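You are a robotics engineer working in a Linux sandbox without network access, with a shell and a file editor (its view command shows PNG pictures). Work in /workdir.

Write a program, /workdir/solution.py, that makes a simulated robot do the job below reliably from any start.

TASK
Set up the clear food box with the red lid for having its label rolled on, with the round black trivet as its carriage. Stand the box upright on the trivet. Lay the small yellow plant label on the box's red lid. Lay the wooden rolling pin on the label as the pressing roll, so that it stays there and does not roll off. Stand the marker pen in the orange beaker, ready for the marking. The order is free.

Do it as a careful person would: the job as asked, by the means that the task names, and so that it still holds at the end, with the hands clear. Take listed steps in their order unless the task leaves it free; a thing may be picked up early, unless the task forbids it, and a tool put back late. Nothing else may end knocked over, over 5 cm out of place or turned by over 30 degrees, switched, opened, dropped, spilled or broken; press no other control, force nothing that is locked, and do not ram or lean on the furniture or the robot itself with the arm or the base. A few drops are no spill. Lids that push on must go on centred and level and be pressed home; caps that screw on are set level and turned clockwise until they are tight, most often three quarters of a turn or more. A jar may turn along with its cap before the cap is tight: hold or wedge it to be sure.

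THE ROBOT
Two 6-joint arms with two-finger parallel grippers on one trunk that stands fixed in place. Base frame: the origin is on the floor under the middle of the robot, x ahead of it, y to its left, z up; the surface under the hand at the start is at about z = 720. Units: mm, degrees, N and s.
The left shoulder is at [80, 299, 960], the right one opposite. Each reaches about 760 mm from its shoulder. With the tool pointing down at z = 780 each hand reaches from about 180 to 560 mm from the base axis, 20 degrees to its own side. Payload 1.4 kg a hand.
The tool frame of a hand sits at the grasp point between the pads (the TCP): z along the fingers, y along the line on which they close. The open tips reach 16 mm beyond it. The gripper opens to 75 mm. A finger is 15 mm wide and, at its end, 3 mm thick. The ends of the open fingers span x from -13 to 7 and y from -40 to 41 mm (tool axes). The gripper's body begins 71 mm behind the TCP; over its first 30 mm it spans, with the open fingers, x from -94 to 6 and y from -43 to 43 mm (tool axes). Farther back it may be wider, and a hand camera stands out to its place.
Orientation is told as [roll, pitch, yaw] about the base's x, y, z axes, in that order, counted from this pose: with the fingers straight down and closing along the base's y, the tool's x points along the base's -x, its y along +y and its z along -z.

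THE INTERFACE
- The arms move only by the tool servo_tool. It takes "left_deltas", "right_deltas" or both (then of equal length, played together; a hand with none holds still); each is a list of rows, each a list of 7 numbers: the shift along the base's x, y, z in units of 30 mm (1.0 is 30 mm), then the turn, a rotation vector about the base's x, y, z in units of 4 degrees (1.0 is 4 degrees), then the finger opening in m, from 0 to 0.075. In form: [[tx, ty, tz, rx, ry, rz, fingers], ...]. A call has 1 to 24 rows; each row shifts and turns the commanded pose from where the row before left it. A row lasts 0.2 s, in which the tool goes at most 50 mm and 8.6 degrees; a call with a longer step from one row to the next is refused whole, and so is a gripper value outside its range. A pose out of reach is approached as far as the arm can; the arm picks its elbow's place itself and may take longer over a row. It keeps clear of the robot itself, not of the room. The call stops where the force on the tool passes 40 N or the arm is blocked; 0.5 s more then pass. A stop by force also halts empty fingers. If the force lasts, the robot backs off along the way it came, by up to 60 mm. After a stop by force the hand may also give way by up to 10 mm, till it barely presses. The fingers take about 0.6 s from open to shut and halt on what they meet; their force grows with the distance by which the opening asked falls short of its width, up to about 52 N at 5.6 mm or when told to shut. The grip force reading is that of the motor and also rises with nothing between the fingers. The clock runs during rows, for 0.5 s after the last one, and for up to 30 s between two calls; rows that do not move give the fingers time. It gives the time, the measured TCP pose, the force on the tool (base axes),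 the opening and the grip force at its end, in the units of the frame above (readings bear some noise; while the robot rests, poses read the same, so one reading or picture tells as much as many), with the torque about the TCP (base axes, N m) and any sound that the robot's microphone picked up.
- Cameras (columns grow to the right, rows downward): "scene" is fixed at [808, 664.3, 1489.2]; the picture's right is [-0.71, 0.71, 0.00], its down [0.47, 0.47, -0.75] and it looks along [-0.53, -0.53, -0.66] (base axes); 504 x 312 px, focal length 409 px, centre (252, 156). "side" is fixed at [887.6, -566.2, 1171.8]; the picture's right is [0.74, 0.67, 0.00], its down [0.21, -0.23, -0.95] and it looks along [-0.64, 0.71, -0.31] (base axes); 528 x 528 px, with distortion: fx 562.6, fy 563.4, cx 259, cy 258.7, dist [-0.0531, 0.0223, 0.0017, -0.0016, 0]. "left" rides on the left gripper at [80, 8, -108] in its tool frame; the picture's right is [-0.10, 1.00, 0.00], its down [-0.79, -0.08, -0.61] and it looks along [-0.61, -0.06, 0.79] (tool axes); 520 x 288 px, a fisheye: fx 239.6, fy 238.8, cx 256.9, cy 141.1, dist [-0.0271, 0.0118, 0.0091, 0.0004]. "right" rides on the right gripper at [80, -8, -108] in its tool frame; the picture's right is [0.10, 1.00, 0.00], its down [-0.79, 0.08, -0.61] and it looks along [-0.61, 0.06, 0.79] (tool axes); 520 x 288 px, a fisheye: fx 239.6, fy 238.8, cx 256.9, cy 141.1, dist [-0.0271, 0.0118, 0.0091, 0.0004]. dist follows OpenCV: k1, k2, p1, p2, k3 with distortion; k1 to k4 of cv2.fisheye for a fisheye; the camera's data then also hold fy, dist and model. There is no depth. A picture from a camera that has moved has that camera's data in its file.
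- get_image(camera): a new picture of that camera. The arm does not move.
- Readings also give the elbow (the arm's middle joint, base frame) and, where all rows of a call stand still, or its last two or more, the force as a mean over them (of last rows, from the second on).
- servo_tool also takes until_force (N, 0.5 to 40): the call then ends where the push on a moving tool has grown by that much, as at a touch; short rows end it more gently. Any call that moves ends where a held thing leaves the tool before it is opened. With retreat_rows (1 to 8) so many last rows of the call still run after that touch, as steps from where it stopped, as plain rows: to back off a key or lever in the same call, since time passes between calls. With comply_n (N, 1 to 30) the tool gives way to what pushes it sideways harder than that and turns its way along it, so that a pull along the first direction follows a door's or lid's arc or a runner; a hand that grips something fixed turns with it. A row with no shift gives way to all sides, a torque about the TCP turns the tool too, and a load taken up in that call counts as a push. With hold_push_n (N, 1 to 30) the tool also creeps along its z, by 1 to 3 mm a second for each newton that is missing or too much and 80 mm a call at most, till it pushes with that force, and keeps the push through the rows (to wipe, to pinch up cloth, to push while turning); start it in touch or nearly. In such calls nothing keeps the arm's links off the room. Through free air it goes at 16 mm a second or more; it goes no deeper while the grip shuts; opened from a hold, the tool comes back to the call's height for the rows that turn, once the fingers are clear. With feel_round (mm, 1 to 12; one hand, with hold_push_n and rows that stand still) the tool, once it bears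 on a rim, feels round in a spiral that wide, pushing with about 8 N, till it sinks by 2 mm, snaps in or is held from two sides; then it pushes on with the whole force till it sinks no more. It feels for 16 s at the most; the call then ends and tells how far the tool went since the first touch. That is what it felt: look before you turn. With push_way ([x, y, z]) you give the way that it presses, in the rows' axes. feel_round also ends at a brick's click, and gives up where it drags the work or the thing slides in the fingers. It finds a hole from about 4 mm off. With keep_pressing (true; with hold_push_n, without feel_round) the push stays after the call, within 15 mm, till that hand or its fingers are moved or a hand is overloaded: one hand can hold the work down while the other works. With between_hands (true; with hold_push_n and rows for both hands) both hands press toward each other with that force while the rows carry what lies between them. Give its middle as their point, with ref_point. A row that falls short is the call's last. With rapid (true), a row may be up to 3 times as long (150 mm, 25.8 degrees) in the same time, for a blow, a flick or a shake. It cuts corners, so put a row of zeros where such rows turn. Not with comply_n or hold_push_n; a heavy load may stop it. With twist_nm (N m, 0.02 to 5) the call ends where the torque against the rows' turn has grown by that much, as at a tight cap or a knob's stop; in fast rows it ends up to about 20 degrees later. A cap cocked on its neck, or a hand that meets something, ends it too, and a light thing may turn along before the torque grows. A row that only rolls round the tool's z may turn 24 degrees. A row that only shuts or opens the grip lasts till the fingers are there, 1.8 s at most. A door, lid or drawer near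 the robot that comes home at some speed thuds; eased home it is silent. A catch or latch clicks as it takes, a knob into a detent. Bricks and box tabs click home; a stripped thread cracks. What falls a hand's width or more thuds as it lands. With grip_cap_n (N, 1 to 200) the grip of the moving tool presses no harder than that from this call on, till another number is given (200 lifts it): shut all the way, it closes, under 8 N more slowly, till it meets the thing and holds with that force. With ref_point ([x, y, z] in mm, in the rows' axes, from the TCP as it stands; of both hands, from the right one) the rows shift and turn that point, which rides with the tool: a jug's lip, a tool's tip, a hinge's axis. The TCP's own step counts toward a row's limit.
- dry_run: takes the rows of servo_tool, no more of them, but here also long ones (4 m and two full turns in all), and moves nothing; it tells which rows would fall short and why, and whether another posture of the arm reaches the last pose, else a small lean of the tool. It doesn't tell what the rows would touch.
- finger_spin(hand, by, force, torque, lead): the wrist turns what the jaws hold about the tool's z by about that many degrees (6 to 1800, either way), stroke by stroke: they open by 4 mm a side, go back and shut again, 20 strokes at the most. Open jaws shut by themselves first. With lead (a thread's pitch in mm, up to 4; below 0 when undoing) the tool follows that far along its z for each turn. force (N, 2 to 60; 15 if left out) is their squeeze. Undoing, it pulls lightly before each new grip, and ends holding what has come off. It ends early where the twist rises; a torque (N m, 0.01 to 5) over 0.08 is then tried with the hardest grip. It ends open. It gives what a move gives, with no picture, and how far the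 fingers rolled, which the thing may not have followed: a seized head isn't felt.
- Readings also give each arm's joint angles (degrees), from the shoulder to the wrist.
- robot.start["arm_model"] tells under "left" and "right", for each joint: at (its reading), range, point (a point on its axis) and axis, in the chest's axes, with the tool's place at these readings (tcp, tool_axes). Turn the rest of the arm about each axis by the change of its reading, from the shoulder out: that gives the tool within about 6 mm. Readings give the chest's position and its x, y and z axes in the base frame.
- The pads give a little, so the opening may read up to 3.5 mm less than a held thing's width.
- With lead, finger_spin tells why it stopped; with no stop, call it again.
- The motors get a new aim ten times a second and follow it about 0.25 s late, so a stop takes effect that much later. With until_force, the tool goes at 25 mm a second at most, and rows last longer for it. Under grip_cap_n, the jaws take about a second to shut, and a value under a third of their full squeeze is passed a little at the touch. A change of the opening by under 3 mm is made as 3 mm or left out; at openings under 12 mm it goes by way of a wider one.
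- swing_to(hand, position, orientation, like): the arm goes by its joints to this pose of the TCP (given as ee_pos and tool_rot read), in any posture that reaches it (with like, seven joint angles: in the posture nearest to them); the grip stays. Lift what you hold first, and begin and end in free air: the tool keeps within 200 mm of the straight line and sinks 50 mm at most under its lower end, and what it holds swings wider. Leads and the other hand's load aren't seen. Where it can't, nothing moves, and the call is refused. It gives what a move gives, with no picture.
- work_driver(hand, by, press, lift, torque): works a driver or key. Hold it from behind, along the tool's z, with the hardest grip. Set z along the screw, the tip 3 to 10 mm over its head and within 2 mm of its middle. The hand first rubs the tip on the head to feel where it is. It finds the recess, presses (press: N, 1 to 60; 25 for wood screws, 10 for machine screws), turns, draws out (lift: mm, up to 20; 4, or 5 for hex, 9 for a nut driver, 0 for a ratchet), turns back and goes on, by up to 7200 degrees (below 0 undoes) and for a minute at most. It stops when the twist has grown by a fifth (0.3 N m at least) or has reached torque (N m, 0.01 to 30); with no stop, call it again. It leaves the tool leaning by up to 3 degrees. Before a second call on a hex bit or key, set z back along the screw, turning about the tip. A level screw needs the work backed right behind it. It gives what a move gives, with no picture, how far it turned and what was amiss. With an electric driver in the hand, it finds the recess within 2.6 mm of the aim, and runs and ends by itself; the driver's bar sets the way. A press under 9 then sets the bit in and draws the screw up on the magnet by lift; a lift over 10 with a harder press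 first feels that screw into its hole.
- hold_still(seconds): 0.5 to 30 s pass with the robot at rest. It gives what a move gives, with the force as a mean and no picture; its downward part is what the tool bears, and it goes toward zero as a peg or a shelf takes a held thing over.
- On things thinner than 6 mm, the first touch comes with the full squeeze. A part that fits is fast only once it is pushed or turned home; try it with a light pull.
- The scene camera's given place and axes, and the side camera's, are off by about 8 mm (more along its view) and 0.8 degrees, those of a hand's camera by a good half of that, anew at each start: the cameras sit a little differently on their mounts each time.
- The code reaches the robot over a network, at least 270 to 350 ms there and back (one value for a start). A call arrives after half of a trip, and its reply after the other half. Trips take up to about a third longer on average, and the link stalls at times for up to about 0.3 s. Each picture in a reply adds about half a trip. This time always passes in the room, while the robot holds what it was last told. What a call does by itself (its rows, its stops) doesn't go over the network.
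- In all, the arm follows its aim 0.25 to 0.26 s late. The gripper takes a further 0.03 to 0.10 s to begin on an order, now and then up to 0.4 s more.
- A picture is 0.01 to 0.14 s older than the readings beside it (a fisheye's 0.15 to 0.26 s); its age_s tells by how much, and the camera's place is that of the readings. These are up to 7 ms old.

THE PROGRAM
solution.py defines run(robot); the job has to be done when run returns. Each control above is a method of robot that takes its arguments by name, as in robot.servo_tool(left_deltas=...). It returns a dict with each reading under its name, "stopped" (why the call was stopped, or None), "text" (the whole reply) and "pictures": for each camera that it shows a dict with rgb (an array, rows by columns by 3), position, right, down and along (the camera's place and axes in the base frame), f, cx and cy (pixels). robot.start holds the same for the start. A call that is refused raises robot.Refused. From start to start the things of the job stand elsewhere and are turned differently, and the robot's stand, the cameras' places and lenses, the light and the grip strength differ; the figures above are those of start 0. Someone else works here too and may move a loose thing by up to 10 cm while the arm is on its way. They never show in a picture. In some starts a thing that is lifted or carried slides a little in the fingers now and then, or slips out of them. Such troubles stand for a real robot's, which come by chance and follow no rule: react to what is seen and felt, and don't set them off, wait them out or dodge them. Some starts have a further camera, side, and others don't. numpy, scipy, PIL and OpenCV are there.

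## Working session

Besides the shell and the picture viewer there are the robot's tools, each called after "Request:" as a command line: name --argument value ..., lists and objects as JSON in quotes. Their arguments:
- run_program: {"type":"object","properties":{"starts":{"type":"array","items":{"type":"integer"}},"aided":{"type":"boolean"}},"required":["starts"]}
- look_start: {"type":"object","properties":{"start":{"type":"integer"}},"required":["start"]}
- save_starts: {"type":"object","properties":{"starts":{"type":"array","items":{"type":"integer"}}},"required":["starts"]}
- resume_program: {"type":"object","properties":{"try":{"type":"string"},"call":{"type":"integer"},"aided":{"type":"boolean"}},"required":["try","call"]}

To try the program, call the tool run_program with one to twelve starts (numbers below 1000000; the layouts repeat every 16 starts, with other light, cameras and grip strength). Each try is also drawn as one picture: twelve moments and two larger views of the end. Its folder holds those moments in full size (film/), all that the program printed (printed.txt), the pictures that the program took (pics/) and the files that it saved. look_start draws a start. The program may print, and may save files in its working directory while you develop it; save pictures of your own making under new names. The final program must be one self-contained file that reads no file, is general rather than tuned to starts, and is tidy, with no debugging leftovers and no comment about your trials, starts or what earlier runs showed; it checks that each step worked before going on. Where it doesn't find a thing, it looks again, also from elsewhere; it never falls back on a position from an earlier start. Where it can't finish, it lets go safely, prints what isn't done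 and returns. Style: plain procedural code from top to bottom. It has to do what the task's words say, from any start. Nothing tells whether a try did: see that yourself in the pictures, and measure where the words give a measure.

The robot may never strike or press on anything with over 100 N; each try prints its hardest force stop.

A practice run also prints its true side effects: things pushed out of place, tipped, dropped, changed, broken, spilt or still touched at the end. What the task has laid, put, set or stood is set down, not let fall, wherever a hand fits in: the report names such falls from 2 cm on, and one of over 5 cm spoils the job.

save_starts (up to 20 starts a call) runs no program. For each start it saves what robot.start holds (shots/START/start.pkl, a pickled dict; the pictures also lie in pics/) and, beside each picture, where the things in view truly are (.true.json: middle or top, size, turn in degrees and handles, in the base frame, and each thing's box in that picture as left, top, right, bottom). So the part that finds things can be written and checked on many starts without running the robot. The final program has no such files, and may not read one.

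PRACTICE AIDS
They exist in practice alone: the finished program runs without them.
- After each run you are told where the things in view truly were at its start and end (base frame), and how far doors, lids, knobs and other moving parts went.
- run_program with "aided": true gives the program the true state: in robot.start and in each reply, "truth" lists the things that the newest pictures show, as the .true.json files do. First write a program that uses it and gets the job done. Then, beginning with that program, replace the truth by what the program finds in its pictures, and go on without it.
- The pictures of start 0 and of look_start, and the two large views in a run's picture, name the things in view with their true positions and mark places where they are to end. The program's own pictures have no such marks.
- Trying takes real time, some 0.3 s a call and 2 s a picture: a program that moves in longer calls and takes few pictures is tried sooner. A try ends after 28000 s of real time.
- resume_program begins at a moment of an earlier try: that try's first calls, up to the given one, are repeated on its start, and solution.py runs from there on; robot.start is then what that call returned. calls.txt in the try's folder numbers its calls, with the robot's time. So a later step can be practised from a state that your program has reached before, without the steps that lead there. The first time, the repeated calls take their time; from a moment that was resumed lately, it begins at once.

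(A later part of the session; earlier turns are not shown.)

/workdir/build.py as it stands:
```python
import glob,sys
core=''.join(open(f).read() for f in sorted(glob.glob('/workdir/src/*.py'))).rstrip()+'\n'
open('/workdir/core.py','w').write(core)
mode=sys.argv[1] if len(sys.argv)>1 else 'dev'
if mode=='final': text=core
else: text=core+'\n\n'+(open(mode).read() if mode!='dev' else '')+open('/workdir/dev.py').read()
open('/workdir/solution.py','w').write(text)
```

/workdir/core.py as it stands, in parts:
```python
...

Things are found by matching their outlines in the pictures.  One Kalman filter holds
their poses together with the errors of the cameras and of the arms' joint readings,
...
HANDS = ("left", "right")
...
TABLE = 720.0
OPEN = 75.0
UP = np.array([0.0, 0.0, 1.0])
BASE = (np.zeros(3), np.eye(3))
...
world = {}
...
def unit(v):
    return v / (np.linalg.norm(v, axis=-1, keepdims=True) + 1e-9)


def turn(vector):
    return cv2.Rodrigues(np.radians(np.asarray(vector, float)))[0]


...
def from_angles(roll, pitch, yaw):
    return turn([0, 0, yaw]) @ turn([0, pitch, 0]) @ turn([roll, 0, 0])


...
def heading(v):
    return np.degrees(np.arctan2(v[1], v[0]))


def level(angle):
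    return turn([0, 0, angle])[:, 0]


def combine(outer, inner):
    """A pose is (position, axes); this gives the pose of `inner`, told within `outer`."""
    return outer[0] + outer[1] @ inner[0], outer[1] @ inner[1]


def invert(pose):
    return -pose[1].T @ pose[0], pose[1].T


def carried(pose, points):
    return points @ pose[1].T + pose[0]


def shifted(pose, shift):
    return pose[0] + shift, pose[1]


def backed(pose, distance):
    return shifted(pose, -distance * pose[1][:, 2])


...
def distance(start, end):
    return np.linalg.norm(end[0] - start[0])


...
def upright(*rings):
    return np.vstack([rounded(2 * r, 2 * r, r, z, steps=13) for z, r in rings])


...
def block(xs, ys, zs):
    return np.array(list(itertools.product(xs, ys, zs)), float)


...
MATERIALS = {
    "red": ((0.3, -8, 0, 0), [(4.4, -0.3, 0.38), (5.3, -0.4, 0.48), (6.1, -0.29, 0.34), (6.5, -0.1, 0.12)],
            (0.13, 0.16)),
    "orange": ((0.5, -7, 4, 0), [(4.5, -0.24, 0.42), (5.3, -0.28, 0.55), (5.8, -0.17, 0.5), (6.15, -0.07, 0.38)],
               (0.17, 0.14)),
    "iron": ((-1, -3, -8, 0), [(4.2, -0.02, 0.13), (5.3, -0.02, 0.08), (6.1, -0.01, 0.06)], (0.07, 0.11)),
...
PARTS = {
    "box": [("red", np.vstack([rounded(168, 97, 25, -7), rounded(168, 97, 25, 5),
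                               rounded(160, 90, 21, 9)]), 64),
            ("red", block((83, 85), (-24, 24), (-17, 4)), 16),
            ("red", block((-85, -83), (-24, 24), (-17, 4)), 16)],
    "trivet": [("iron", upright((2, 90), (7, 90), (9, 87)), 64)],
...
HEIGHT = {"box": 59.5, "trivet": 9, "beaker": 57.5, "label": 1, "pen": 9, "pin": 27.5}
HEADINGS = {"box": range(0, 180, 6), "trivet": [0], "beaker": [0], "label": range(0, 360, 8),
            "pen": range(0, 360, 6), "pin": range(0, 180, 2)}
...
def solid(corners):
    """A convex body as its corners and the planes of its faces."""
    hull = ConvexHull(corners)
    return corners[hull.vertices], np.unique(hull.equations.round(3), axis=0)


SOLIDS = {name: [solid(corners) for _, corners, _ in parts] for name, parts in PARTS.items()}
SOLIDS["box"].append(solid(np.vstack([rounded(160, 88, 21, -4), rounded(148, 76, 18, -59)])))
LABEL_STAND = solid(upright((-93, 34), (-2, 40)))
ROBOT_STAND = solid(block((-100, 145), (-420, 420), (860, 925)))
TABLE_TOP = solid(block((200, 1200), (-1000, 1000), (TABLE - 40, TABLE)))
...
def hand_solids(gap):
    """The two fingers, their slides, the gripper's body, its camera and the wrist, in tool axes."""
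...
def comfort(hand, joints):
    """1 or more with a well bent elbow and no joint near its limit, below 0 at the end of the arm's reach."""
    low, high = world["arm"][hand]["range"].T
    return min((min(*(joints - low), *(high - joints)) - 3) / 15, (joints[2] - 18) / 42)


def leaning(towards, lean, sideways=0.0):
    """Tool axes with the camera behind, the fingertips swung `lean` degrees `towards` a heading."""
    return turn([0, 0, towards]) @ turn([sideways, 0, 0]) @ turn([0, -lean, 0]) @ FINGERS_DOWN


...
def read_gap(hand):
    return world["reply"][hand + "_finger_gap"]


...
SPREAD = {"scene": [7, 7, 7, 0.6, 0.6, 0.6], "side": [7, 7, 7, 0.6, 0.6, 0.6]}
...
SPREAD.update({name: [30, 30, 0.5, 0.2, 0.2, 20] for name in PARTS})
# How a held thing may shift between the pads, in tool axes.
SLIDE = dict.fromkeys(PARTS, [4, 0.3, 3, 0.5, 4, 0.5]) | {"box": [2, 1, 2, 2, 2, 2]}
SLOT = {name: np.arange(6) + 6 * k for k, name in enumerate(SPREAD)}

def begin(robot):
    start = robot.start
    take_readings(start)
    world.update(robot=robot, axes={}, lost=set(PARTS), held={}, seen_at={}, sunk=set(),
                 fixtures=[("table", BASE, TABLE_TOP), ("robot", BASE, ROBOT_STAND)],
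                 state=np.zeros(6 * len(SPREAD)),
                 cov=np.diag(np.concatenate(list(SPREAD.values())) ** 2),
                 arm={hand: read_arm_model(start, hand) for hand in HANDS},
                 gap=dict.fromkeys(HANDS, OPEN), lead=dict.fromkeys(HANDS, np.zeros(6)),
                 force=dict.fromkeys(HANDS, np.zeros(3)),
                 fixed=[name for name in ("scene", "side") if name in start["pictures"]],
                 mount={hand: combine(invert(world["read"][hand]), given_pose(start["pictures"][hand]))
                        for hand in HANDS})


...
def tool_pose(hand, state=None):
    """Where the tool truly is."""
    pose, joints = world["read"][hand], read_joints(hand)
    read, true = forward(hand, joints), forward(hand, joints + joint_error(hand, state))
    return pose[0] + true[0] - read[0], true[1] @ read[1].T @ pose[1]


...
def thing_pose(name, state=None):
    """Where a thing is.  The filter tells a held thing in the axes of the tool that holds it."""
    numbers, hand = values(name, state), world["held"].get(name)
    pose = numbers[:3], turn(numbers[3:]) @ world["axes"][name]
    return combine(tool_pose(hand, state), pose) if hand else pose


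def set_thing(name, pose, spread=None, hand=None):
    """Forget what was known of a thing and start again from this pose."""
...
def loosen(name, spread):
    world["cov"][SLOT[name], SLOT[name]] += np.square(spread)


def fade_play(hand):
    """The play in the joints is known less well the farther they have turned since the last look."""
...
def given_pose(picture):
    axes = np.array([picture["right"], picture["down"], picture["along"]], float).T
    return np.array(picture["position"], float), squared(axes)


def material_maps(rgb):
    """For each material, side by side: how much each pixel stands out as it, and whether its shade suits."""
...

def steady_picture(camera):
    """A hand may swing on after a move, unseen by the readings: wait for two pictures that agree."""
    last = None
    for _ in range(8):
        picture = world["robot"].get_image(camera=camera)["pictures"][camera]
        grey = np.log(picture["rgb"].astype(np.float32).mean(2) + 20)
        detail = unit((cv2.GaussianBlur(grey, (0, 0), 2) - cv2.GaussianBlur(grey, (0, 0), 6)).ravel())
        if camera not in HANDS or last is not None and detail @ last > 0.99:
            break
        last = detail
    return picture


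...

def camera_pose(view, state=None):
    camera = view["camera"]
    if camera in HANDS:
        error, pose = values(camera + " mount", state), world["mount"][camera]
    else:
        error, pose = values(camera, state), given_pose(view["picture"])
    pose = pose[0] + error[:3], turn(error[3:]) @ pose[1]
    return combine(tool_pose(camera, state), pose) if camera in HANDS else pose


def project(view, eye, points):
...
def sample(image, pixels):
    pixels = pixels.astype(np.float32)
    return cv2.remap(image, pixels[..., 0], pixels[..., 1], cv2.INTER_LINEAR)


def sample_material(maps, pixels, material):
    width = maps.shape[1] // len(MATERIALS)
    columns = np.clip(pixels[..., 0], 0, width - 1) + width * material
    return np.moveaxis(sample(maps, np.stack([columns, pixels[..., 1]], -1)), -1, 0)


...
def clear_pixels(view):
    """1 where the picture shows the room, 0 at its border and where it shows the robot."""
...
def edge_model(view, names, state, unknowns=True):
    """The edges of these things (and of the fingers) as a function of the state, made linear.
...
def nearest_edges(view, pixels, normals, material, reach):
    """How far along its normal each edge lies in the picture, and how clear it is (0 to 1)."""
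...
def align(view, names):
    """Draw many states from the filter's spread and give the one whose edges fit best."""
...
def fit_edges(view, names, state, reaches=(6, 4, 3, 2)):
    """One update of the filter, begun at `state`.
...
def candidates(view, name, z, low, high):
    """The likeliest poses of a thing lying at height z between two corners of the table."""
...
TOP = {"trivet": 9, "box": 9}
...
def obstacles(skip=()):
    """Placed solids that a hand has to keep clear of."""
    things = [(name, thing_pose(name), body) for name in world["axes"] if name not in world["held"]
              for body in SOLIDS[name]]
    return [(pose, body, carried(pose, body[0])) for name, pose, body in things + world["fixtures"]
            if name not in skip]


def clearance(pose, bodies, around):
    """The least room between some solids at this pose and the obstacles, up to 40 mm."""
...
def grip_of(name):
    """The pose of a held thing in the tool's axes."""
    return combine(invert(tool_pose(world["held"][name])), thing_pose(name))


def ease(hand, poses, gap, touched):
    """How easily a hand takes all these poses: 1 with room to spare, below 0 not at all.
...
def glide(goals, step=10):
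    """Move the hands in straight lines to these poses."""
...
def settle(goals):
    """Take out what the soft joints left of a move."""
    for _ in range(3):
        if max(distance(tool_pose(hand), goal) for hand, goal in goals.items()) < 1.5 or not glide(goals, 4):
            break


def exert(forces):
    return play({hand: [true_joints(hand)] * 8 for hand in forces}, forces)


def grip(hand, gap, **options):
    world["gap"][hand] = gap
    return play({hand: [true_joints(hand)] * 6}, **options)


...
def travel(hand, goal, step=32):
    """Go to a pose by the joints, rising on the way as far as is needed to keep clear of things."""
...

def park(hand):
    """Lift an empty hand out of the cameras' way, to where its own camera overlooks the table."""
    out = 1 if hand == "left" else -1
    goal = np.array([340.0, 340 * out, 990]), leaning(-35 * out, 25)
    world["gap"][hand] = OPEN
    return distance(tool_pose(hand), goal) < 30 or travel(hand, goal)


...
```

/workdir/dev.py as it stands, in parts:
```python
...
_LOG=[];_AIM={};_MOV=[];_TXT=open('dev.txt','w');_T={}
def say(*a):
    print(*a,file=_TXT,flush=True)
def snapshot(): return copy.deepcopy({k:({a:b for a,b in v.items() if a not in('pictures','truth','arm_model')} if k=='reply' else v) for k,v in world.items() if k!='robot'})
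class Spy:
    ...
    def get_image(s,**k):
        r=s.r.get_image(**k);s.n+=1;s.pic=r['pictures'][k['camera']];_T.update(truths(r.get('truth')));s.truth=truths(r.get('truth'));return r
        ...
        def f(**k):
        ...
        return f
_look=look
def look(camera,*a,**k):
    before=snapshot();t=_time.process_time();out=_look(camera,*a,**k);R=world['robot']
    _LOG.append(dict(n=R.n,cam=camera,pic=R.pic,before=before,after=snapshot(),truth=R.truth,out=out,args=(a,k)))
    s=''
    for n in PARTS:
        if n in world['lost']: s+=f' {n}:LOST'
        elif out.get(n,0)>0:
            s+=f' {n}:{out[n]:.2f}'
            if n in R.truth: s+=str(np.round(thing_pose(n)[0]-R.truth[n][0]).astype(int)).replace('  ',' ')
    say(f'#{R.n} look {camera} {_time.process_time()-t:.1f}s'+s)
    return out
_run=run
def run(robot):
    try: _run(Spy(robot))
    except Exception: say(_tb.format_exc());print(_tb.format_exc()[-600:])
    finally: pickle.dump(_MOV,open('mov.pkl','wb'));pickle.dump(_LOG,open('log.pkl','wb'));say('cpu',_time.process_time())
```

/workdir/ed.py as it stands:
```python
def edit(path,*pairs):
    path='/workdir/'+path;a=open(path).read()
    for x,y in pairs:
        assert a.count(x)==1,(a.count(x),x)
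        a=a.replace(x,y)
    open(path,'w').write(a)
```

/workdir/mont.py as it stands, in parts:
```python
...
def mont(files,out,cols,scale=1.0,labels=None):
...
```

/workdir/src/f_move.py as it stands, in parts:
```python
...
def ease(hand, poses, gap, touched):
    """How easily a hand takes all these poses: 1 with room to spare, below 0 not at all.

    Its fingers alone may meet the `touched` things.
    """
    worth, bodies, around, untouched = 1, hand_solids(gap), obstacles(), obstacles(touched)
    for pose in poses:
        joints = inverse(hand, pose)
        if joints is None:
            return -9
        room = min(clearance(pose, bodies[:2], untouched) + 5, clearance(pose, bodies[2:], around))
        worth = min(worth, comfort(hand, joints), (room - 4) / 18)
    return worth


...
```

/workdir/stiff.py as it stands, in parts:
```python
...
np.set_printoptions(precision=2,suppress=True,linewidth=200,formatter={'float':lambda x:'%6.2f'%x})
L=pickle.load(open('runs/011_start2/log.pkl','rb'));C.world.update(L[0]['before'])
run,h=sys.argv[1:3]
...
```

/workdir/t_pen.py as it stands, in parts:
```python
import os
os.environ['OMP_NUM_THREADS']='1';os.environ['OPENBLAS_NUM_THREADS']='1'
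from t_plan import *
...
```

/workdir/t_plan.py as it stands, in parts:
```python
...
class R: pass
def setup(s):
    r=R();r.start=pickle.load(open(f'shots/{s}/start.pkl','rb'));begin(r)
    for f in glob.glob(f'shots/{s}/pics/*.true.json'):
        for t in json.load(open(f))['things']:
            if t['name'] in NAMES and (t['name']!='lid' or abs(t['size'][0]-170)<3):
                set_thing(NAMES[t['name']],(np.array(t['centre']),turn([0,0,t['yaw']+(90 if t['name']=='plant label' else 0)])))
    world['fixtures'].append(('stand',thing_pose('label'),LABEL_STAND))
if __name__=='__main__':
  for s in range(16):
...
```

```bash
cd /workdir && cp -r src /tmp/src_017 && cat > src/e_look.py <<'E'
# ---------------------------------------------------------------- looking

WORKPLACE = np.array([[200, -480], [800, 600]])
MAY_LIE_ON = {"box": ["trivet"], "label": ["trivet", "box"], "pin": ["trivet", "box"], "pen": ["trivet", "box"]}


def remembered():
    return copy.deepcopy({key: world[key] for key in ("state", "cov", "axes", "lost")})


def match(view, names):
    """Update the filter with those of these things that are in view and match.  Gives their shares."""
    if names:
        _, _, _, owner, shown, _ = edge_model(view, names, world["state"], unknowns=False)
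        names = [name for name in names if shown[owner == name].mean() > 0.15]
    if not names:
        return {}
    state, cov, shares = fit_edges(view, names, align(view, names))
    good = [name for name in names if shares[name][0] > 0.4]
    if good and good != names:
        state, cov, better = fit_edges(view, good, align(view, good))
        shares.update(better)
    if good:
        world.update(state=state, cov=cov)
    return shares


def steady_picture(camera):
    """A hand may swing on after a move, unseen by the readings: wait for two pictures that agree."""
    for _ in range(8):
        picture = world["robot"].get_image(camera=camera)["pictures"][camera]
        grey = np.log(picture["rgb"].astype(np.float32).mean(2) + 20)
        detail = unit((cv2.GaussianBlur(grey, (0, 0), 2) - cv2.GaussianBlur(grey, (0, 0), 6)).ravel())
        last, world["detail"][camera] = world["detail"].get(camera), detail
        if camera not in HANDS or last is not None and detail @ last > 0.99:
            break
    return picture


def take_view(camera):
    picture = steady_picture(camera)
    view = {"camera": camera, "picture": picture, "maps": material_maps(picture["rgb"])}
    if camera in HANDS:
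        world["read"][camera] = combine(given_pose(picture), invert(world["mount"][camera]))
        fade_play(camera)
        view["clear"] = clear_pixels(view)
        match(view, ["fingers"])
    return view


def look(hand=None):
    """Take a picture with every camera and learn from them, from this hand's first.  Gives the views."""
    known = sorted(set(PARTS) - world["lost"])
    views = [take_view(camera) for camera in sorted(HANDS, key=lambda other: other != hand) + world["fixed"]]
    for name in known:
        loosen(name, GIVE[name] if name in world["held"] else [0.5, 0.5, 0, 0, 0, 0.4])
    for view in views:
        view["clear"] = clear_pixels(view)
        view["shares"] = match(view, known)
    return views


def backing(shares, name):
    """The share of a thing's outline that matched in several views; less where little of it shows."""
    matched, shown = np.transpose([some.get(name, (0, 0)) for some in shares])
    return matched @ shown / max(shown.sum(), 0.6)


def search(view, name):
    """The pose at which a thing fits one picture best, whatever was known of it, or None."""
    areas = [(TABLE + HEIGHT[name], *WORKPLACE)] + [(TABLE + 93, *WORKPLACE)] * (name == "label")
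    for other in sorted(set(MAY_LIE_ON.get(name, ())) - world["lost"]):
        place = thing_pose(other)[0]
        areas.append((place[2] + TOP + HEIGHT[name], place[:2] - 60, place[:2] + 60))
    kept, found = remembered(), []
    for pose in [pose for area in areas for pose in candidates(view, name, *area)]:
        set_thing(name, pose)
        state, _, shares = fit_edges(view, [name], world["state"])
        found.append((backing([shares], name), thing_pose(name, state)))
    world.update(kept)
    return [pose for worth, pose in sorted(found, key=lambda trial: -trial[0])[:3] if worth > 0.4]


def guesses(views, name):
    """Poses, each with its spread, to which a thing may have slid or been moved."""
    if name not in world["lost"]:
        yield thing_pose(name), SLIDE if name in world["held"] else [10, 10, 1, 1, 2, 10]
    if name not in world["held"]:
        for view in sorted(views, key=lambda view: view["camera"] in HANDS):
            yield from ((pose, SPREAD[name]) for pose in search(view, name))


def check(views, name):
    """Seek a thing anew unless the views together bear out where it is thought to be."""
    worth, hand = backing([view["shares"] for view in views], name), world["held"].get(name)
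    if worth > 0.6:
        return
    best = max(worth + 0.15, 0.5), None
    for pose, spread in guesses(views, name):
        kept = remembered()
        set_thing(name, pose, spread, hand)
        shares = [match(view, [name]) for view in sorted(views, key=lambda view: view["camera"] in HANDS)]
        best = max(best, (backing(shares, name), remembered()), key=lambda trial: trial[0])
        world.update(kept)
        if best[1] and best[0] > 0.7:
            break
    if best[1]:
        world.update(best[1])
    elif worth < 0.3 and not hand:
        world["lost"].add(name)


def confirm(name, hand=None):
    """Look again, also at what is held.  True if the thing is seen about where it was thought to be."""
    before, views = None if name in world["lost"] else thing_pose(name), look(hand)
    for other in {name: None} | world["held"]:
        check(views, other)
    return bool(before) and name not in world["lost"] and distance(before, thing_pose(name)) < 15


def beaker_filled(views):
    """Whether something that is not orange shows in the beaker's mouth."""
    mouth = carried(thing_pose("beaker"), upright(*[(56, radius) for radius in range(8, 38, 4)]))
    shares = []
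    for view in views:
        eye = camera_pose(view)
        pixels = project(view, eye, mouth)[None]
        clear = sample(view["clear"], pixels) > 0.9
        if clear.mean() > 0.5 and unit(eye[0] - mouth.mean(0))[2] > 0.2:
            suits = sample_material(view["maps"], pixels, list(MATERIALS).index("orange"))[1]
            shares.append((suits[clear] < 0.1).mean())
    return max(shares, default=0) > 0.06
E
python3 - <<'E'
from ed import edit
a=open('/workdir/src/d_vision.py').read()
i=a.index('def steady_picture');j=a.index('def camera_pose')
open('/workdir/src/d_vision.py','w').write((a[:i]+a[j:]).rstrip()+'\n\n\n')
edit('src/e_look.py',('"""The pose at which a thing fits one picture best, whatever was known of it, or None."""','"""The poses at which a thing fits one picture best, whatever was known of it."""'))
edit('src/c_filter.py',('''# How a held thing may shift between the pads, in tool axes.
SLIDE = dict.fromkeys(PARTS, [4, 0.3, 3, 0.5, 4, 0.5]) | {"box": [2, 1, 2, 2, 2, 2]}
''','''# How a held thing shifts in tool axes: always a little, and more when it slides between the pads.
GIVE = dict.fromkeys(PARTS, [0.5, 0.1, 0.5, 0.2, 0.7, 0.2]) | {"box": [2, 1, 2, 2, 2, 2]}
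SLIDE = [8, 1, 8, 1.5, 10, 1.5]
'''),
('''seen_at={}, sunk=set(),
                 fixtures=[("table", BASE, TABLE_TOP), ("robot", BASE, ROBOT_STAND)],
''','''seen_at={}, detail={},
                 taken_from={}, pen_let_go=False,
'''))
edit('src/a_head.py',('''HEADINGS = {''','''TOP = 9  # of the trivet and of the lid, over their middles
HEADINGS = {'''),
('''LABEL_STAND =''','''BEAKER_WALLS = [solid(np.vstack([block((29, 34), (-11, 11), (-57,)), block((40, 44), (-14, 14), (57,))])
                      @ turn([0, 0, angle])) for angle in range(0, 360, 36)]
LABEL_STAND ='''))
edit('src/f_move.py',('''    things = [(name, thing_pose(name), body) for name in world["axes"] if name not in world["held"]
              for body in SOLIDS[name]]
    return [(pose, body, carried(pose, body[0])) for name, pose, body in things + world["fixtures"]
            if name not in skip]
''','''    things = [("table", BASE, TABLE_TOP), ("robot", BASE, ROBOT_STAND)]
    things += [(name, thing_pose(name), body) for name in world["axes"] if name not in world["held"]
               for body in (BEAKER_WALLS if name == "beaker" else SOLIDS[name])]
    if "label" in world["axes"]:
        things.append(("stand", world["taken_from"].get("label") or thing_pose("label"), LABEL_STAND))
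    return [(pose, body, carried(pose, body[0])) for name, pose, body in things if name not in skip]
'''),
('''def park(hand):
    """Lift an empty hand out of the cameras' way, to where its own camera overlooks the table."""
    out = 1 if hand == "left" else -1
    goal = np.array([340.0, 340 * out, 990]), leaning(-35 * out, 25)
    world["gap"][hand] = OPEN
    return distance(tool_pose(hand), goal) < 30 or travel(hand, goal)
''','''def park(hand, x=340, y=340, towards=-35, lean=25):
    """Lift a hand out of the cameras' way, to where its own camera overlooks the table."""
    out = 1 if hand == "left" else -1
    goal = np.array([x, y * out, 990.0]), leaning(towards * out, lean)
    if distance(tool_pose(hand), goal) > 30 and not travel(hand, goal):
        glide({hand: shifted(tool_pose(hand), 40 * UP)})
        travel(hand, goal)


'''))
E
cat > src/g_steps.py <<'E'
# ---------------------------------------------------------------- carrying with one hand

SUPPORT = {"pen": "beaker", "box": "trivet", "label": "box", "pin": "box"}
WIDTH = {"pen": 17, "label": 11, "pin": 55.5}
OPENING = {"pen": 40, "label": 32, "pin": 74}
SQUEEZE = {"pen": 30, "label": 8, "pin": 60}
WEIGHT = {"pen": 0, "label": 0, "pin": 5}
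RISE = {"pen": 140, "label": 60, "pin": 60}
# What the fingers may meet in taking or putting a thing.
TOUCHED = {"pen": ["pen", "table"], "label": ["label", "stand", "box"], "pin": ["pin", "table", "box", "label"]}
# Below this ease it is better to lay a thing aside and take it in another grip.
FAIR = 0.55


def pinch(name, along, axes, floor):
    """A grip at a point along a thing, as deep as may be with the open fingertips not below `floor`."""
    depth = -min((corners @ axes[2]).min() for corners, _ in hand_solids(OPENING[name])[:2])
    return backed((np.array([along, 0.0, 0.0]), axes), max(depth + floor, 0) / -axes[2, 2])


def grips(name):
    """Poses of the tool, in a thing's own axes, in which it may be taken."""
    if name == "pen":
        styles = (50, -20), (50, -10), (50, 0), (-50, 15), (-50, 22), (-50, 0)
        return [pinch(name, along * level(end)[0], leaning(end, lean, sideways), -9)
                for sideways, (along, lean), end in itertools.product((0, -10, 10), styles, (0, 180))]
    if name == "label":
        return [pinch(name, 0, leaning(end, lean), -6) for lean in (30, 20, 40, 10, 0) for end in (0, 180)]
    return [pinch(name, 0, leaning(end, lean, sideways), -23)
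            for sideways, lean, end in itertools.product((0, -10, 10, -20, 20), (15, 25, 0), (0, 180))]


def settings(name):
    """Poses, in the axes of its support, in which a thing may be let go; the best come first.

    The label's head has to lie on the rim at one end of the lid: the pin, which lies along the lid
    from rim to rim, then bears on it and has no slope to roll down.
    """
    if name == "pen":
        slants = [(turn([0, 0, towards]) @ turn([0, end * (90 - tilt), 0]), towards)
                  for tilt, towards, end in itertools.product((10, 20), range(0, 360, 20), (1, -1))]
        return [((67.5 * abs(axes[2, 0]) - 45) * UP - 4 * level(towards), axes) for axes, towards in slants]
    if name == "label":
        return [(72 * level(end) - 34 * level(end + askew) + (11 + abs(roll) / 4) * UP,
                 from_angles(roll, 0, end + askew))
                for askew, roll, end in itertools.product((0, -10, 10, -20, 20), (0, -10, 10), (0, 180))]
    label = lying_on("label", "box")[0]
    return [(label * [0.7, 0.7, 0] + 42 * UP, from_angles(roll, 0, end))
            for roll, end in itertools.product((0, -10, 10, -20, 20), (0, 180))]


def lying_on(name, support):
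    return combine(invert(thing_pose(support)), thing_pose(name))


def ease_of(hand, name, thing, hold, rise):
    """How easily a hand has a thing at this pose in this grip, lifts it, and draws back from it."""
    tool = combine(thing, hold)
    return ease(hand, [tool, shifted(tool, rise * UP), backed(tool, 80)], OPENING[name], TOUCHED[name])


def best_setting(hand, name, hold):
    """How easily a thing is put on its support from this grip, and in what pose."""
    best, options = (-9, None), settings(name)
    for rank, setting in enumerate(options):
        if best[0] < 1 - 0.1 * rank / len(options):
            worth = ease_of(hand, name, combine(thing_pose(SUPPORT[name]), setting), hold, RISE[name])
            best = max(best, (worth - 0.1 * rank / len(options), setting), key=lambda option: option[0])
    return best


def best_grip(name):
    """The hand and grip with which a thing is most easily both taken and put."""
    rated = [(ease_of(hand, name, thing_pose(name), hold, 50), hand, hold)
             for hold, hand in itertools.product(grips(name), HANDS)]
    best = 0, None, None
    for worth, hand, hold in sorted(rated, key=lambda option: -option[0]):
        if min(worth, 0.9) > best[0]:
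            putting = best_setting(hand, name, hold)[0]
            worth = min(worth, max(putting, FAIR) if name == "pen" else putting)
            best = max(best, (worth, hand, hold), key=lambda option: option[0])
    return best[1:]


def better_rest(hand, name):
    """A free spot on the table for a held thing, from where it can be taken in a grip that suits its support."""
    home, around, held = world["taken_from"][name], obstacles(["table"]), invert(grip_of(name))
    suiting = [hold for hold in grips(name)[:6] if best_setting(hand, name, hold)[0] > FAIR + 0.1]
    best = FAIR, None
    for radius, way, angle in itertools.product((0, 40, 80), range(0, 360, 60), range(0, 360, 20)):
        rest = home[0] + radius * level(way), turn([0, 0, angle])
        if (radius or not way) and best[0] < 0.9 and clearance(rest, SOLIDS[name], around) > 15:
            worth = ease_of(hand, name, rest, held, 50)
            if worth > best[0]:
                worth = min(worth, max((ease_of(hand, name, rest, hold, 50) for hold in suiting), default=0))
                best = max(best, (worth, rest), key=lambda option: option[0])
    return best[1]


def holds(hand, name):
    """Whether the thing is between the fingers.  If it has slipped out it counts as lost."""
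    if name in world["held"] and abs(read_gap(hand) - WIDTH[name]) > 4:
        set_thing(name, world["taken_from"][name])
        world["lost"].add(name)
        exert({hand: np.zeros(3)})
    return name in world["held"]


def draw_back(hand, name):
    """Open the fingers, gently at first, and draw them straight back."""
    for gap in (WIDTH[name] + 4, OPENING[name]):
        if read_gap(hand) < gap - 2:
            grip(hand, gap)
    glide({hand: backed(tool_pose(hand), 60)}, 8)


def take(hand, name, hold):
    """Pick a thing up, and tell whether the hand now holds it."""
    def goal(back):
        return {hand: backed(combine(thing_pose(name), hold), back)}

    world["gap"][hand] = OPENING[name]
    if not (travel(hand, goal(90)[hand]) and confirm(name, hand) and glide(goal(35)) and confirm(name, hand)
            and glide(goal(7), 7) and confirm(name, hand) and glide(goal(0), 4)):
        return False
    settle(goal(0))
    grip(hand, 0, grip_cap_n=SQUEEZE[name])
    world["taken_from"][name], tool = thing_pose(name), tool_pose(hand)
    within = combine(invert(tool), thing_pose(name))[0] * [1, 0, 1], hold[1].T
    set_thing(name, combine(tool, within), [2, 0.5, 2, 1.5, 3, 1.5], hand)
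    if holds(hand, name):
        exert({hand: WEIGHT[name] * UP})
        glide({hand: shifted(tool_pose(hand), 50 * UP)})
        check(look(hand), name)
    return holds(hand, name)


def put(hand, name, setting, support=None):
    """Set a held thing down in a pose on a support or on the table.  False if it had to stop on the way."""
    def goal(rise):
        thing = combine(thing_pose(support), setting) if support else setting
        return {hand: combine(shifted(thing, rise * UP), invert(grip_of(name)))}

    def sure():
        return holds(hand, name) and confirm(support or name, hand) and (not support or supports_ready(name))

    rise = RISE[name] if support else 50
    if not (travel(hand, goal(rise)[hand], 22) and sure()):
        return False
    for height in (rise - 25, rise / 2, 10) if rise > 100 else (rise / 2, 10):
        if not (glide(goal(height), 8) and sure()):
            glide({hand: shifted(tool_pose(hand), (rise - height) * UP)})
            return False
    glide(goal(0), 4)
    settle(goal(0))
    if not holds(hand, name):
        return False
    if WEIGHT[name]:
        exert({hand: np.zeros(3)})
    place, axes = thing_pose(name)
    z = thing_pose(support)[0][2] + TOP + HEIGHT[name] if support else world["taken_from"][name][0][2]
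    set_thing(name, (np.r_[place[:2], z], turn([0, 0, heading(axes[:, 0])])), [4, 4, 1, 0.5, 1.5, 4])
    if support == "beaker":
        world["pen_let_go"] = True
        world["lost"].add(name)
        del world["axes"][name]
    return True


def carry(name):
    """One attempt to bring the pen, the label or the pin to its place.  It ends with an empty hand."""
    hand, hold = best_grip(name)
    if not hand:
        return
    if take(hand, name, hold):
        rest, support = None, SUPPORT[name]
        for _ in range(4):
            if not supports_ready(name):
                look_round([support])
            if not (holds(hand, name) and supports_ready(name)):
                break
            worth, setting = best_setting(hand, name, invert(grip_of(name)))
            rest = better_rest(hand, name) if name == "pen" and worth < FAIR else None
            if rest or worth < 0 or put(hand, name, setting, support):
                break
        for _ in range(2):
            if holds(hand, name):
                put(hand, name, shifted(rest or world["taken_from"][name], (2 + WEIGHT[name] / 2) * UP))
    if name not in world["held"]:
        draw_back(hand, name)


# ---------------------------------------------------------------- carrying the box between both hands

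def lid_grips(hand):
    """Poses, in the box's axes, in which shut fingers bear on this hand's end of the lid."""
    out = 1 if hand == "left" else -1
    end = 0 if out * thing_pose("box")[1][1, 0] > 0 else 180
    for towards, lean, sideways in ((90, 15, 24), (90, 30, 24), (30, 47, 0), (15, 47, 0)):
        axes = leaning(end + 180 + out * towards, lean, -out * sideways)
        yield 88.5 * level(end) - 7 * UP - axes @ [-9, 0, 10], axes


def carry_box():
    """One attempt to stand the box on the trivet.  It is too wide for one hand, so both press on its lid's ends."""
    def target(rise):
        return thing_pose("trivet")[0] + (TOP + HEIGHT["box"] + rise) * UP, home[1]

    def outward(hand):
        return thing_pose("box")[1][:, 0] * np.sign(hold[hand][0][0])

    def beside(out, back):
        return {hand: backed(shifted(combine(thing_pose("box"), hold[hand]), out * outward(hand)), back)
                for hand in HANDS}

    def rate(hand, hold):
        poses = [combine(box, hold) for box in (home, shifted(home, 35 * UP), target(20), target(0))]
        return ease(hand, poses + [backed(poses[0], 100), backed(poses[-1], 60)], 0, ["box"])

    def bring(box, step):
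        return glide({hand: combine(box, hold[hand]) for hand in HANDS}, step)

    home = thing_pose("box")
    hold = {hand: max(lid_grips(hand), key=functools.partial(rate, hand)) for hand in HANDS}
    world["gap"] = dict.fromkeys(HANDS, 0)
    if not (all(travel(hand, beside(10, 100)[hand]) for hand in HANDS) and confirm("box")):
        return
    if glide(beside(10, 35)) and confirm("box") and glide(beside(6, 3), 7) and confirm("box"):
        glide(beside(3, 0), 4)
        settle(beside(3, 0))
        glide(beside(0, 0), 4)
        exert({hand: 0.4 * UP - 4 * outward(hand) for hand in HANDS})
        loosen("box", [3, 3, 0, 0, 0, 2])
        if confirm("box"):
            rest = home = thing_pose("box")
            hold = {hand: combine(invert(home), tool_pose(hand)) for hand in HANDS}
            set_thing("box", home, GIVE["box"], "right")
            above = np.r_[home[0][:2], target(20)[0][2]], home[1]
            bring(above, 8)
            confirm("trivet")
            for _ in range(4):
                seen = "trivet" not in world["lost"]
                if not bring(target(20) if seen else above, 14):
                    break
                if confirm("trivet") and bring(target(8), 5) and confirm("trivet"):
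                    rest = target(0)
                    break
            if rest is home:
                bring(above, 14)
            bring(shifted(rest, -UP), 4)
            set_thing("box", (np.r_[thing_pose("box")[0][:2], rest[0][2]], home[1]), [4, 4, 0.5, 0.2, 0.2, 4])
        exert(dict.fromkeys(HANDS, np.zeros(3)))
        glide({hand: shifted(tool_pose(hand), 12 * outward(hand)) for hand in HANDS}, 5)
    glide({hand: backed(tool_pose(hand), 60) for hand in HANDS})


# ---------------------------------------------------------------- the job

STEPS = {"pen": "the marker pen does not stand in the beaker", "box": "the box does not stand on the trivet",
         "label": "the label does not lie on the lid", "pin": "the rolling pin does not lie on the label"}


def in_place(name):
    if name == "pen":
        return world["pen_let_go"]
    if {name, SUPPORT[name]} & world["lost"] or name in world["held"]:
        return False
    place, axes = lying_on(name, SUPPORT[name])
    if abs(place[2] - TOP - HEIGHT[name]) > 5:
        return False
    if name == "box":
        return np.linalg.norm(place[:2]) < 25
    return abs(place[0]) < 65 and abs(place[1]) < 32


def supports_ready(name):
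    below = {"label": ["box"], "pin": ["box", "label"]}.get(name, [])
    return SUPPORT[name] not in world["lost"] and all(map(in_place, below))


def look_round(names):
    """Check where these things are, from other viewpoints too while one of them is not found."""
    for viewpoint in ((), (380, 160, 0, 10), (380, 440, 10, 10), (260, 240, -10, 0)):
        for hand in HANDS:
            park(hand, *viewpoint)
        views, missing = look(), False
        for name in names:
            if name == "pen" and world["pen_let_go"] and "beaker" not in world["lost"]:
                world["pen_let_go"] = beaker_filled(views)
            if not (name == "pen" and world["pen_let_go"] or name == "label" and in_place("pin")):
                check(views, name)
                missing |= name in world["lost"]
        if not missing:
            break
    for hand in HANDS:
        park(hand)


def run(robot):
    begin(robot)
    tries = dict.fromkeys(STEPS, 0)
    while True:
        look_round(["trivet", "box", "beaker", "pin", "label", "pen"])
        undone = [name for name in STEPS if not in_place(name)]
        ready = [name for name in undone if tries[name] < 5 and name not in world["lost"] and supports_ready(name)]
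        if not ready or world["held"]:
            break
        name = ready[0]
        tries[name] += 1
        if name == "box":
            carry_box()
        else:
            carry(name)
    print("Not done: " + "; ".join(STEPS[name] for name in undone) if undone else "Done.")
E
python3 - <<'E'
a=open('/workdir/dev.py').read()
i=a.index('_look=look');j=a.index('_run=run')
a=a[:i]+'''_look=look
def _err(n):
    if n in world['lost']: return 'LOST'
    if n not in _T: return ''
    e=thing_pose(n)[0]-_T[n][0]
    if n!='trivet' and 'trivet' in _T and 'trivet' not in world['lost'] and 0: e[:2]-=(thing_pose('trivet')[0]-_T['trivet'][0])[:2]
    return str(np.round(e).astype(int).tolist()).replace(' ','')
def look(hand=None):
    before=snapshot();t=_time.process_time();_T.clear();views=_look(hand);R=world['robot']
    _LOG.append(dict(n=R.n,pics={v['camera']:v['picture'] for v in views},before=before,after=snapshot(),truth=dict(_T),shares={v['camera']:v['shares'] for v in views},hand=hand))
    say(f'#{R.n} look {_time.process_time()-t:.0f}s '+' '.join(f"{n}{'*'*(n in world['held'])}:{backing([v['shares'] for v in views],n):.2f}{_err(n)}" for n in PARTS if n not in world['lost']))
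    return views
_check=check
def check(views,name):
    t=_time.process_time();old=None if name in world['lost'] else thing_pose(name);_check(views,name);_LOG[-1]['after']=snapshot()
    new=None if name in world['lost'] else thing_pose(name)
    if (old is None)!=(new is None) or old is not None and distance(old,new)>0: say(f'     check {name} {_time.process_time()-t:.0f}s CHANGED',None if old is None else old[0],'->',None if new is None else new[0],_err(name))
    elif _time.process_time()-t>2: say(f'     check {name} {_time.process_time()-t:.0f}s same',_err(name))
def _tell(f):
    def g(*a,**k):
        t=_time.process_time();r=f(*a,**k)
        if f.__name__ in('best_setting',) and _tb.extract_stack()[-2].name!='carry': return r
        say(f'  >> {f.__name__}',[x for x in a if isinstance(x,str)],f'{_time.process_time()-t:.0f}s',(r[0] if isinstance(r,tuple) else r));return r
    return g
for _f in 'best_grip best_setting better_rest take put carry carry_box beaker_filled'.split(): globals()[_f]=_tell(globals()[_f])
'''+a[j:]
open('/workdir/dev.py','w').write(a)
E
cat > show.py <<'E'
"""python3 show.py run n:cam,... (n or cam may be *) [scale] [cols]: model edges over the logged pictures"""
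import sys,os,pickle,types,glob
os.environ['OMP_NUM_THREADS']='1';os.environ['OPENBLAS_NUM_THREADS']='1'
import core
from core import *
from mont import mont
np.set_printoptions(precision=1,suppress=True,linewidth=200)
def load(run):
    if not os.path.isdir(run): run=sorted(glob.glob(f'/workdir/runs/{run}*'))[0]
    return pickle.load(open(run+'/log.pkl','rb'))
def restore(e,which):
    world.clear();world.update(copy.deepcopy(e[which]))
    world['robot']=types.SimpleNamespace(get_image=lambda camera:{'pictures':{camera:e['pics'][camera]}})
def view_of(e,cam):
    v={"camera":cam,"picture":e['pics'][cam],"maps":material_maps(e['pics'][cam]['rgb'])};v['clear']=clear_pixels(v);v['shares']=e['shares'][cam];return v
def draw(e,cam,scale=2,gain=True):
    v=view_of(e,cam);rgb=v['picture']['rgb'][...,::-1]
    if gain: rgb=(255*(rgb/255.)**0.7).astype(np.uint8)
    img=cv2.resize(rgb,None,fx=scale,fy=scale,interpolation=cv2.INTER_CUBIC)
    names=sorted(set(world['axes'])-world['lost'])+['fingers']*(cam in HANDS)
    if names:
        px,nr,mat,own,shown,_=edge_model(v,names,world['state'],False)
        off,cl=nearest_edges(v,px,nr,mat,2)
        for p,s,o,c in zip(px,shown,off,cl):
            if np.abs(p).max()<3000:
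                col=(255,128,0) if not s else (0,255,0) if c>.5 and abs(o)<1.3 else (0,255,255) if c>.15 and abs(o)<1.3 else (255,0,255)
                cv2.circle(img,tuple(np.round(((p+.5)*scale-.5)*16).astype(int).tolist()),20,col,-1,cv2.LINE_AA,4)
    return img[int(216*scale):] if cam=='side' else img
if __name__=='__main__':
    L=load(sys.argv[1]);sel=[x.split(':') for x in sys.argv[2].split(',')];scale=float(sys.argv[3]);ims=[];lab=[]
    for e in L:
        for cam in e['pics']:
            if any(n in('*',str(e['n'])) and c in('*',cam) for n,c in sel):
                restore(e,'after');ims.append(draw(e,cam,scale));lab.append(f"#{e['n']} {cam} "+' '.join(f'{k[:3]}:{x[0]:.1f}/{x[1]:.1f}' for k,x in e['shares'][cam].items()))
    mont(ims,'/workdir/v/show.png',int(sys.argv[4]),1,lab)
E
sed -i "/world\['fixtures'\]/d" t_plan.py
cat > t_plan2.py <<'E'
import os
os.environ['OMP_NUM_THREADS']='1';os.environ['OPENBLAS_NUM_THREADS']='1'
from t_plan import *
def desc(A): 
    z=A[:,2];return 'tilt %2.0f->%4.0f cam %4.0f'%(np.degrees(np.arccos(-z[2])),heading(z),heading(A[:,0]))
for s in map(int,sys.argv[1:]):
    setup(s);line=f'{s:2d} '
    for name in ('pen','label','pin'):
        if name=='label': set_thing('box',(thing_pose('trivet')[0]+68.5*UP,thing_pose('box')[1]))
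        t=time.time();h,hold=best_grip(name)
        if h is None: line+=f'| {name} NONE ';continue
        w=ease_of(h,name,thing_pose(name),hold,50)
        w2,st=best_setting(h,name,hold)
        world['taken_from'][name]=thing_pose(name)
        if name=='pen' and w2<FAIR:
            world['read'][h]=combine(thing_pose(name),hold);set_thing(name,thing_pose(name),None,h);rest=better_rest(h,name)
            line+=f'(regrasp {w:.2f} {w2:.2f} {rest and (rest[0],round(heading(rest[1][:,0])))})'
            set_thing(name,rest or world['taken_from'][name]);h,hold=best_grip(name);w=ease_of(h,name,thing_pose(name),hold,50);w2,st=best_setting(h,name,hold)
        g=combine(thing_pose(SUPPORT[name]),st)
        line+=f'| {name} {h[0]} {w:.2f} {w2:.2f} '+(f'{desc(combine(thing_pose(name),hold)[1])} / {desc(combine(g,hold)[1])}' if name=='pen' else '')+f' {time.time()-t:.0f}s '
        set_thing(name,g)
    print(line,flush=True)
E
python3 build.py dev; (python3 t_plan2.py 0 1 2 3 4 5 6 7 & python3 t_plan2.py 8 9 10 11 12 13 14 15 > /tmp/b.txt; wait; cat /tmp/b.txt)
```

```text
 0 | pen l 0.89 0.70 tilt 22->  64 cam   94 / tilt 60->  88 cam  -96 5s | label l 1.00 1.00  0s | pin l 1.00 0.93  0s 
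 1 | pen l 1.00 0.70 tilt 22->  85 cam   55 / tilt 60->  16 cam -160 8s | label l 1.00 0.91  0s | pin r 1.00 0.93  0s 
 2 (regrasp 1.00 -0.54 None)| pen l 1.00 -0.54 tilt 15->  42 cam -138 / tilt 55->  81 cam   81 10s | label l 1.00 0.99  0s | pin r 1.00 0.92  1s 
 3 (regrasp 1.00 0.48 None)| pen l 1.00 0.48 tilt  0->   0 cam  174 / tilt 80->  53 cam -127 12s | label l 1.00 0.96  0s | pin r 1.00 0.96  0s 
 4 | pen l 1.00 0.70 tilt 22->  79 cam  109 / tilt 60-> -12 cam  164 5s | label l 1.00 0.99  0s | pin r 1.00 0.92  0s 
 5 (regrasp 1.00 -3.60 None)| pen l 1.00 -3.60 tilt 15->  57 cam -123 / tilt 85-> -63 cam  117 10s | label l 1.00 0.95  0s | pin r 1.00 0.96  0s 
 6 (regrasp 1.00 -0.60 None)| pen l 1.00 -0.60 tilt 15->  51 cam -129 / tilt 55->  79 cam   79 10s | label l 1.00 1.00  0s | pin l 1.00 0.92  0s 
 7 | pen l 1.00 0.62 tilt 22-> -83 cam -113 / tilt 60->  23 cam -153 4s | label l 0.79 0.80  0s | pin r 1.00 0.95  0s 
 8 | pen l 1.00 0.66 tilt 22-> -90 cam -120 / tilt 60->  25 cam -151 7s | label l 1.00 0.99  0s | pin r 1.00 0.92  1s 
 9 | pen l 1.00 0.61 tilt 14->  37 cam   84 / tilt 70-> -17 cam  158 5s | label l 1.00 1.00  0s | pin l 1.00 0.93  0s 
10 | pen l 0.83 0.73 tilt 22-> -44 cam  -74 / tilt 60-> -47 cam  137 5s | label l 1.00 0.99  0s | pin r 1.00 0.96  1s 
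11 (regrasp 0.88 -0.75 None)| pen l 0.88 -0.75 tilt 10-> 159 cam -111 / tilt 80-> -64 cam  -54 7s | label l 1.00 0.91  0s | pin r 1.00 0.96  0s 
12 (regrasp 0.92 -0.12 None)| pen l 0.92 -0.12 tilt 24->  10 cam  163 / tilt 48->  77 cam   83 6s | label l 1.00 1.00  0s | pin l 1.00 0.92  0s 
13 (regrasp 1.00 -3.59 None)| pen l 1.00 -3.59 tilt 15->  31 cam -149 / tilt 85-> -47 cam  133 10s | label l 0.93 0.95  0s | pin r 1.00 0.97  0s 
14 | pen l 0.76 0.66 tilt 14-> 101 cam  148 / tilt 70->  41 cam -144 4s | label l 1.00 1.00  0s | pin r 1.00 0.95  0s 
15 (regrasp 1.00 -3.61 None)| pen l 1.00 -3.61 tilt 15->  64 cam -116 / tilt 85-> -57 cam  123 11s | label l 0.97 0.95  0s | pin r 1.00 0.96  1s 
```

```bash
cd /workdir && python3 - <<'E'
from ed import edit
edit('src/f_move.py',('''        room = min(clearance(pose, bodies[:2], untouched) + 5, clearance(pose, bodies[2:], around))
        worth = min(worth, comfort(hand, joints), (room - 4) / 18)
''','''        worth = min(worth, comfort(hand, joints), clearance(pose, bodies[:2], untouched) / 14,
                    (clearance(pose, bodies[2:], around) - 4) / 18)
'''))
edit('src/g_steps.py',('abs(axes[2, 0]) - 45)','abs(axes[2, 0]) - 41)'))
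E
python3 build.py dev; (python3 t_plan2.py 0 1 2 3 4 5 6 7 & python3 t_plan2.py 8 9 10 11 12 13 14 15 > /tmp/b.txt; wait; cat /tmp/b.txt)
```

```text
 0 | pen l 0.89 0.97 tilt 22->  64 cam   94 / tilt 60->  48 cam -136 3s | label l 1.00 1.00  0s | pin l 1.00 0.93  0s 
 1 | pen l 1.00 0.96 tilt 22->  85 cam   55 / tilt 60->  56 cam -120 3s | label l 1.00 0.91  0s | pin r 1.00 0.93  0s 
 2 (regrasp 1.00 -0.51 (array([477., 216., 729.]), -100))| pen l 1.00 0.90 tilt 10->  80 cam   80 / tilt 70->  61 cam -119 8s | label l 1.00 0.99  0s | pin r 1.00 0.92  1s 
 3 | pen l 1.00 0.79 tilt 14->-141 cam  172 / tilt 70->  43 cam -132 3s | label l 1.00 0.96  0s | pin r 1.00 0.96  0s 
 4 | pen l 1.00 0.97 tilt 22->  79 cam  109 / tilt 60-> -52 cam  124 2s | label l 1.00 0.99  0s | pin r 1.00 0.92  0s 
 5 | pen l 0.61 0.84 tilt 10-> 147 cam   57 / tilt 80-> -33 cam  157 4s | label l 1.00 0.95  0s | pin r 1.00 0.96  0s 
 6 | pen l 0.58 0.77 tilt  0->   0 cam   51 / tilt 80-> -21 cam  159 3s | label l 1.00 1.00  0s | pin l 1.00 0.92  0s 
 7 | pen l 1.00 0.87 tilt 14-> -64 cam -111 / tilt 70-> -36 cam  149 3s | label l 0.79 0.80  0s | pin r 1.00 0.95  0s 
 8 | pen l 1.00 0.88 tilt 22-> -90 cam -120 / tilt 60->  25 cam -151 5s | label l 1.00 0.99  0s | pin r 1.00 0.92  1s 
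 9 | pen l 1.00 0.92 tilt 14->  37 cam   84 / tilt 70-> -17 cam  158 3s | label l 1.00 1.00  0s | pin l 1.00 0.93  0s 
10 | pen l 0.92 0.99 tilt 22-> -96 cam  -66 / tilt 60-> -45 cam  131 3s | label l 1.00 0.99  0s | pin r 1.00 0.96  1s 
11 (regrasp 0.98 -1.01 (array([367. , 157.3, 729. ]), 120))| pen l 1.00 0.75 tilt 10->-150 cam  120 / tilt 80-> -44 cam  146 9s | label l 1.00 0.91  0s | pin r 1.00 0.96  0s 
12 (regrasp 0.92 0.08 (array([343., 258., 729.]), -80))| pen l 1.00 0.96 tilt 22-> -54 cam  -84 / tilt 60-> -22 cam  162 6s | label l 1.00 1.00  0s | pin l 1.00 0.92  0s 
13 (regrasp 1.00 -3.36 (array([521., 251., 729.]), 100))| pen l 1.00 0.85 tilt 22-> -54 cam  -84 / tilt 60->   2 cam -174 10s | label l 0.93 0.95  0s | pin r 1.00 0.97  0s 
14 | pen l 0.91 0.85 tilt 14-> 101 cam  148 / tilt 70-> -39 cam  136 3s | label l 1.00 1.00  0s | pin r 1.00 0.95  0s 
15 | pen l 0.88 0.82 tilt 10-> -26 cam -116 / tilt 80-> -27 cam  163 3s | label l 0.97 0.95  0s | pin r 1.00 0.96  0s 
```

```bash
cd /workdir && python3 - <<'E'
from ed import edit
edit('src/g_steps.py',('(-50, 15), (-50, 22), (-50, 0)','(0, 15), (0, 0), (-40, 15)'))
E
python3 build.py dev; cat > brief.py <<'E'
"""python3 brief.py RUN: short account of each try of a run"""
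import sys,glob,re
for d in sorted(glob.glob(f'/workdir/runs/{sys.argv[1]}*')):
    print('==',d.split('/')[-1],open(d+'/printed.txt').read().strip()[-300:])
    L=open(d+'/dev.txt').read().split('\n');out=[]
    for i,l in enumerate(L):
        if 'CHANGED' in l and 'None ->' in l and i<14: continue
        if l.startswith('  >>'):
            if any(k in l for k in('best_grip','carry','beaker_filled')) and 'False' not in l and 'grip' not in l: continue
            out.append(re.sub(r"[\[\]']|(\.\d\d)\d+",lambda m:m.group(1) or '',l[5:]).replace('best_',''))
        elif 'CHANGED' in l or 'STOP' in l or 'Traceback' in l or 'Error' in l: out.append('\n   '+re.sub(' +',' ',l)[:220]+'\n  ')
        elif 'text:' in l: out.append('\n   '+L[i-1][:40]+l.strip()[:200]+'\n  ')
        elif l.startswith('cpu'): out.append(l[:8])
    print('  ',' | '.join(out))
E
```

```text
(no output)
```

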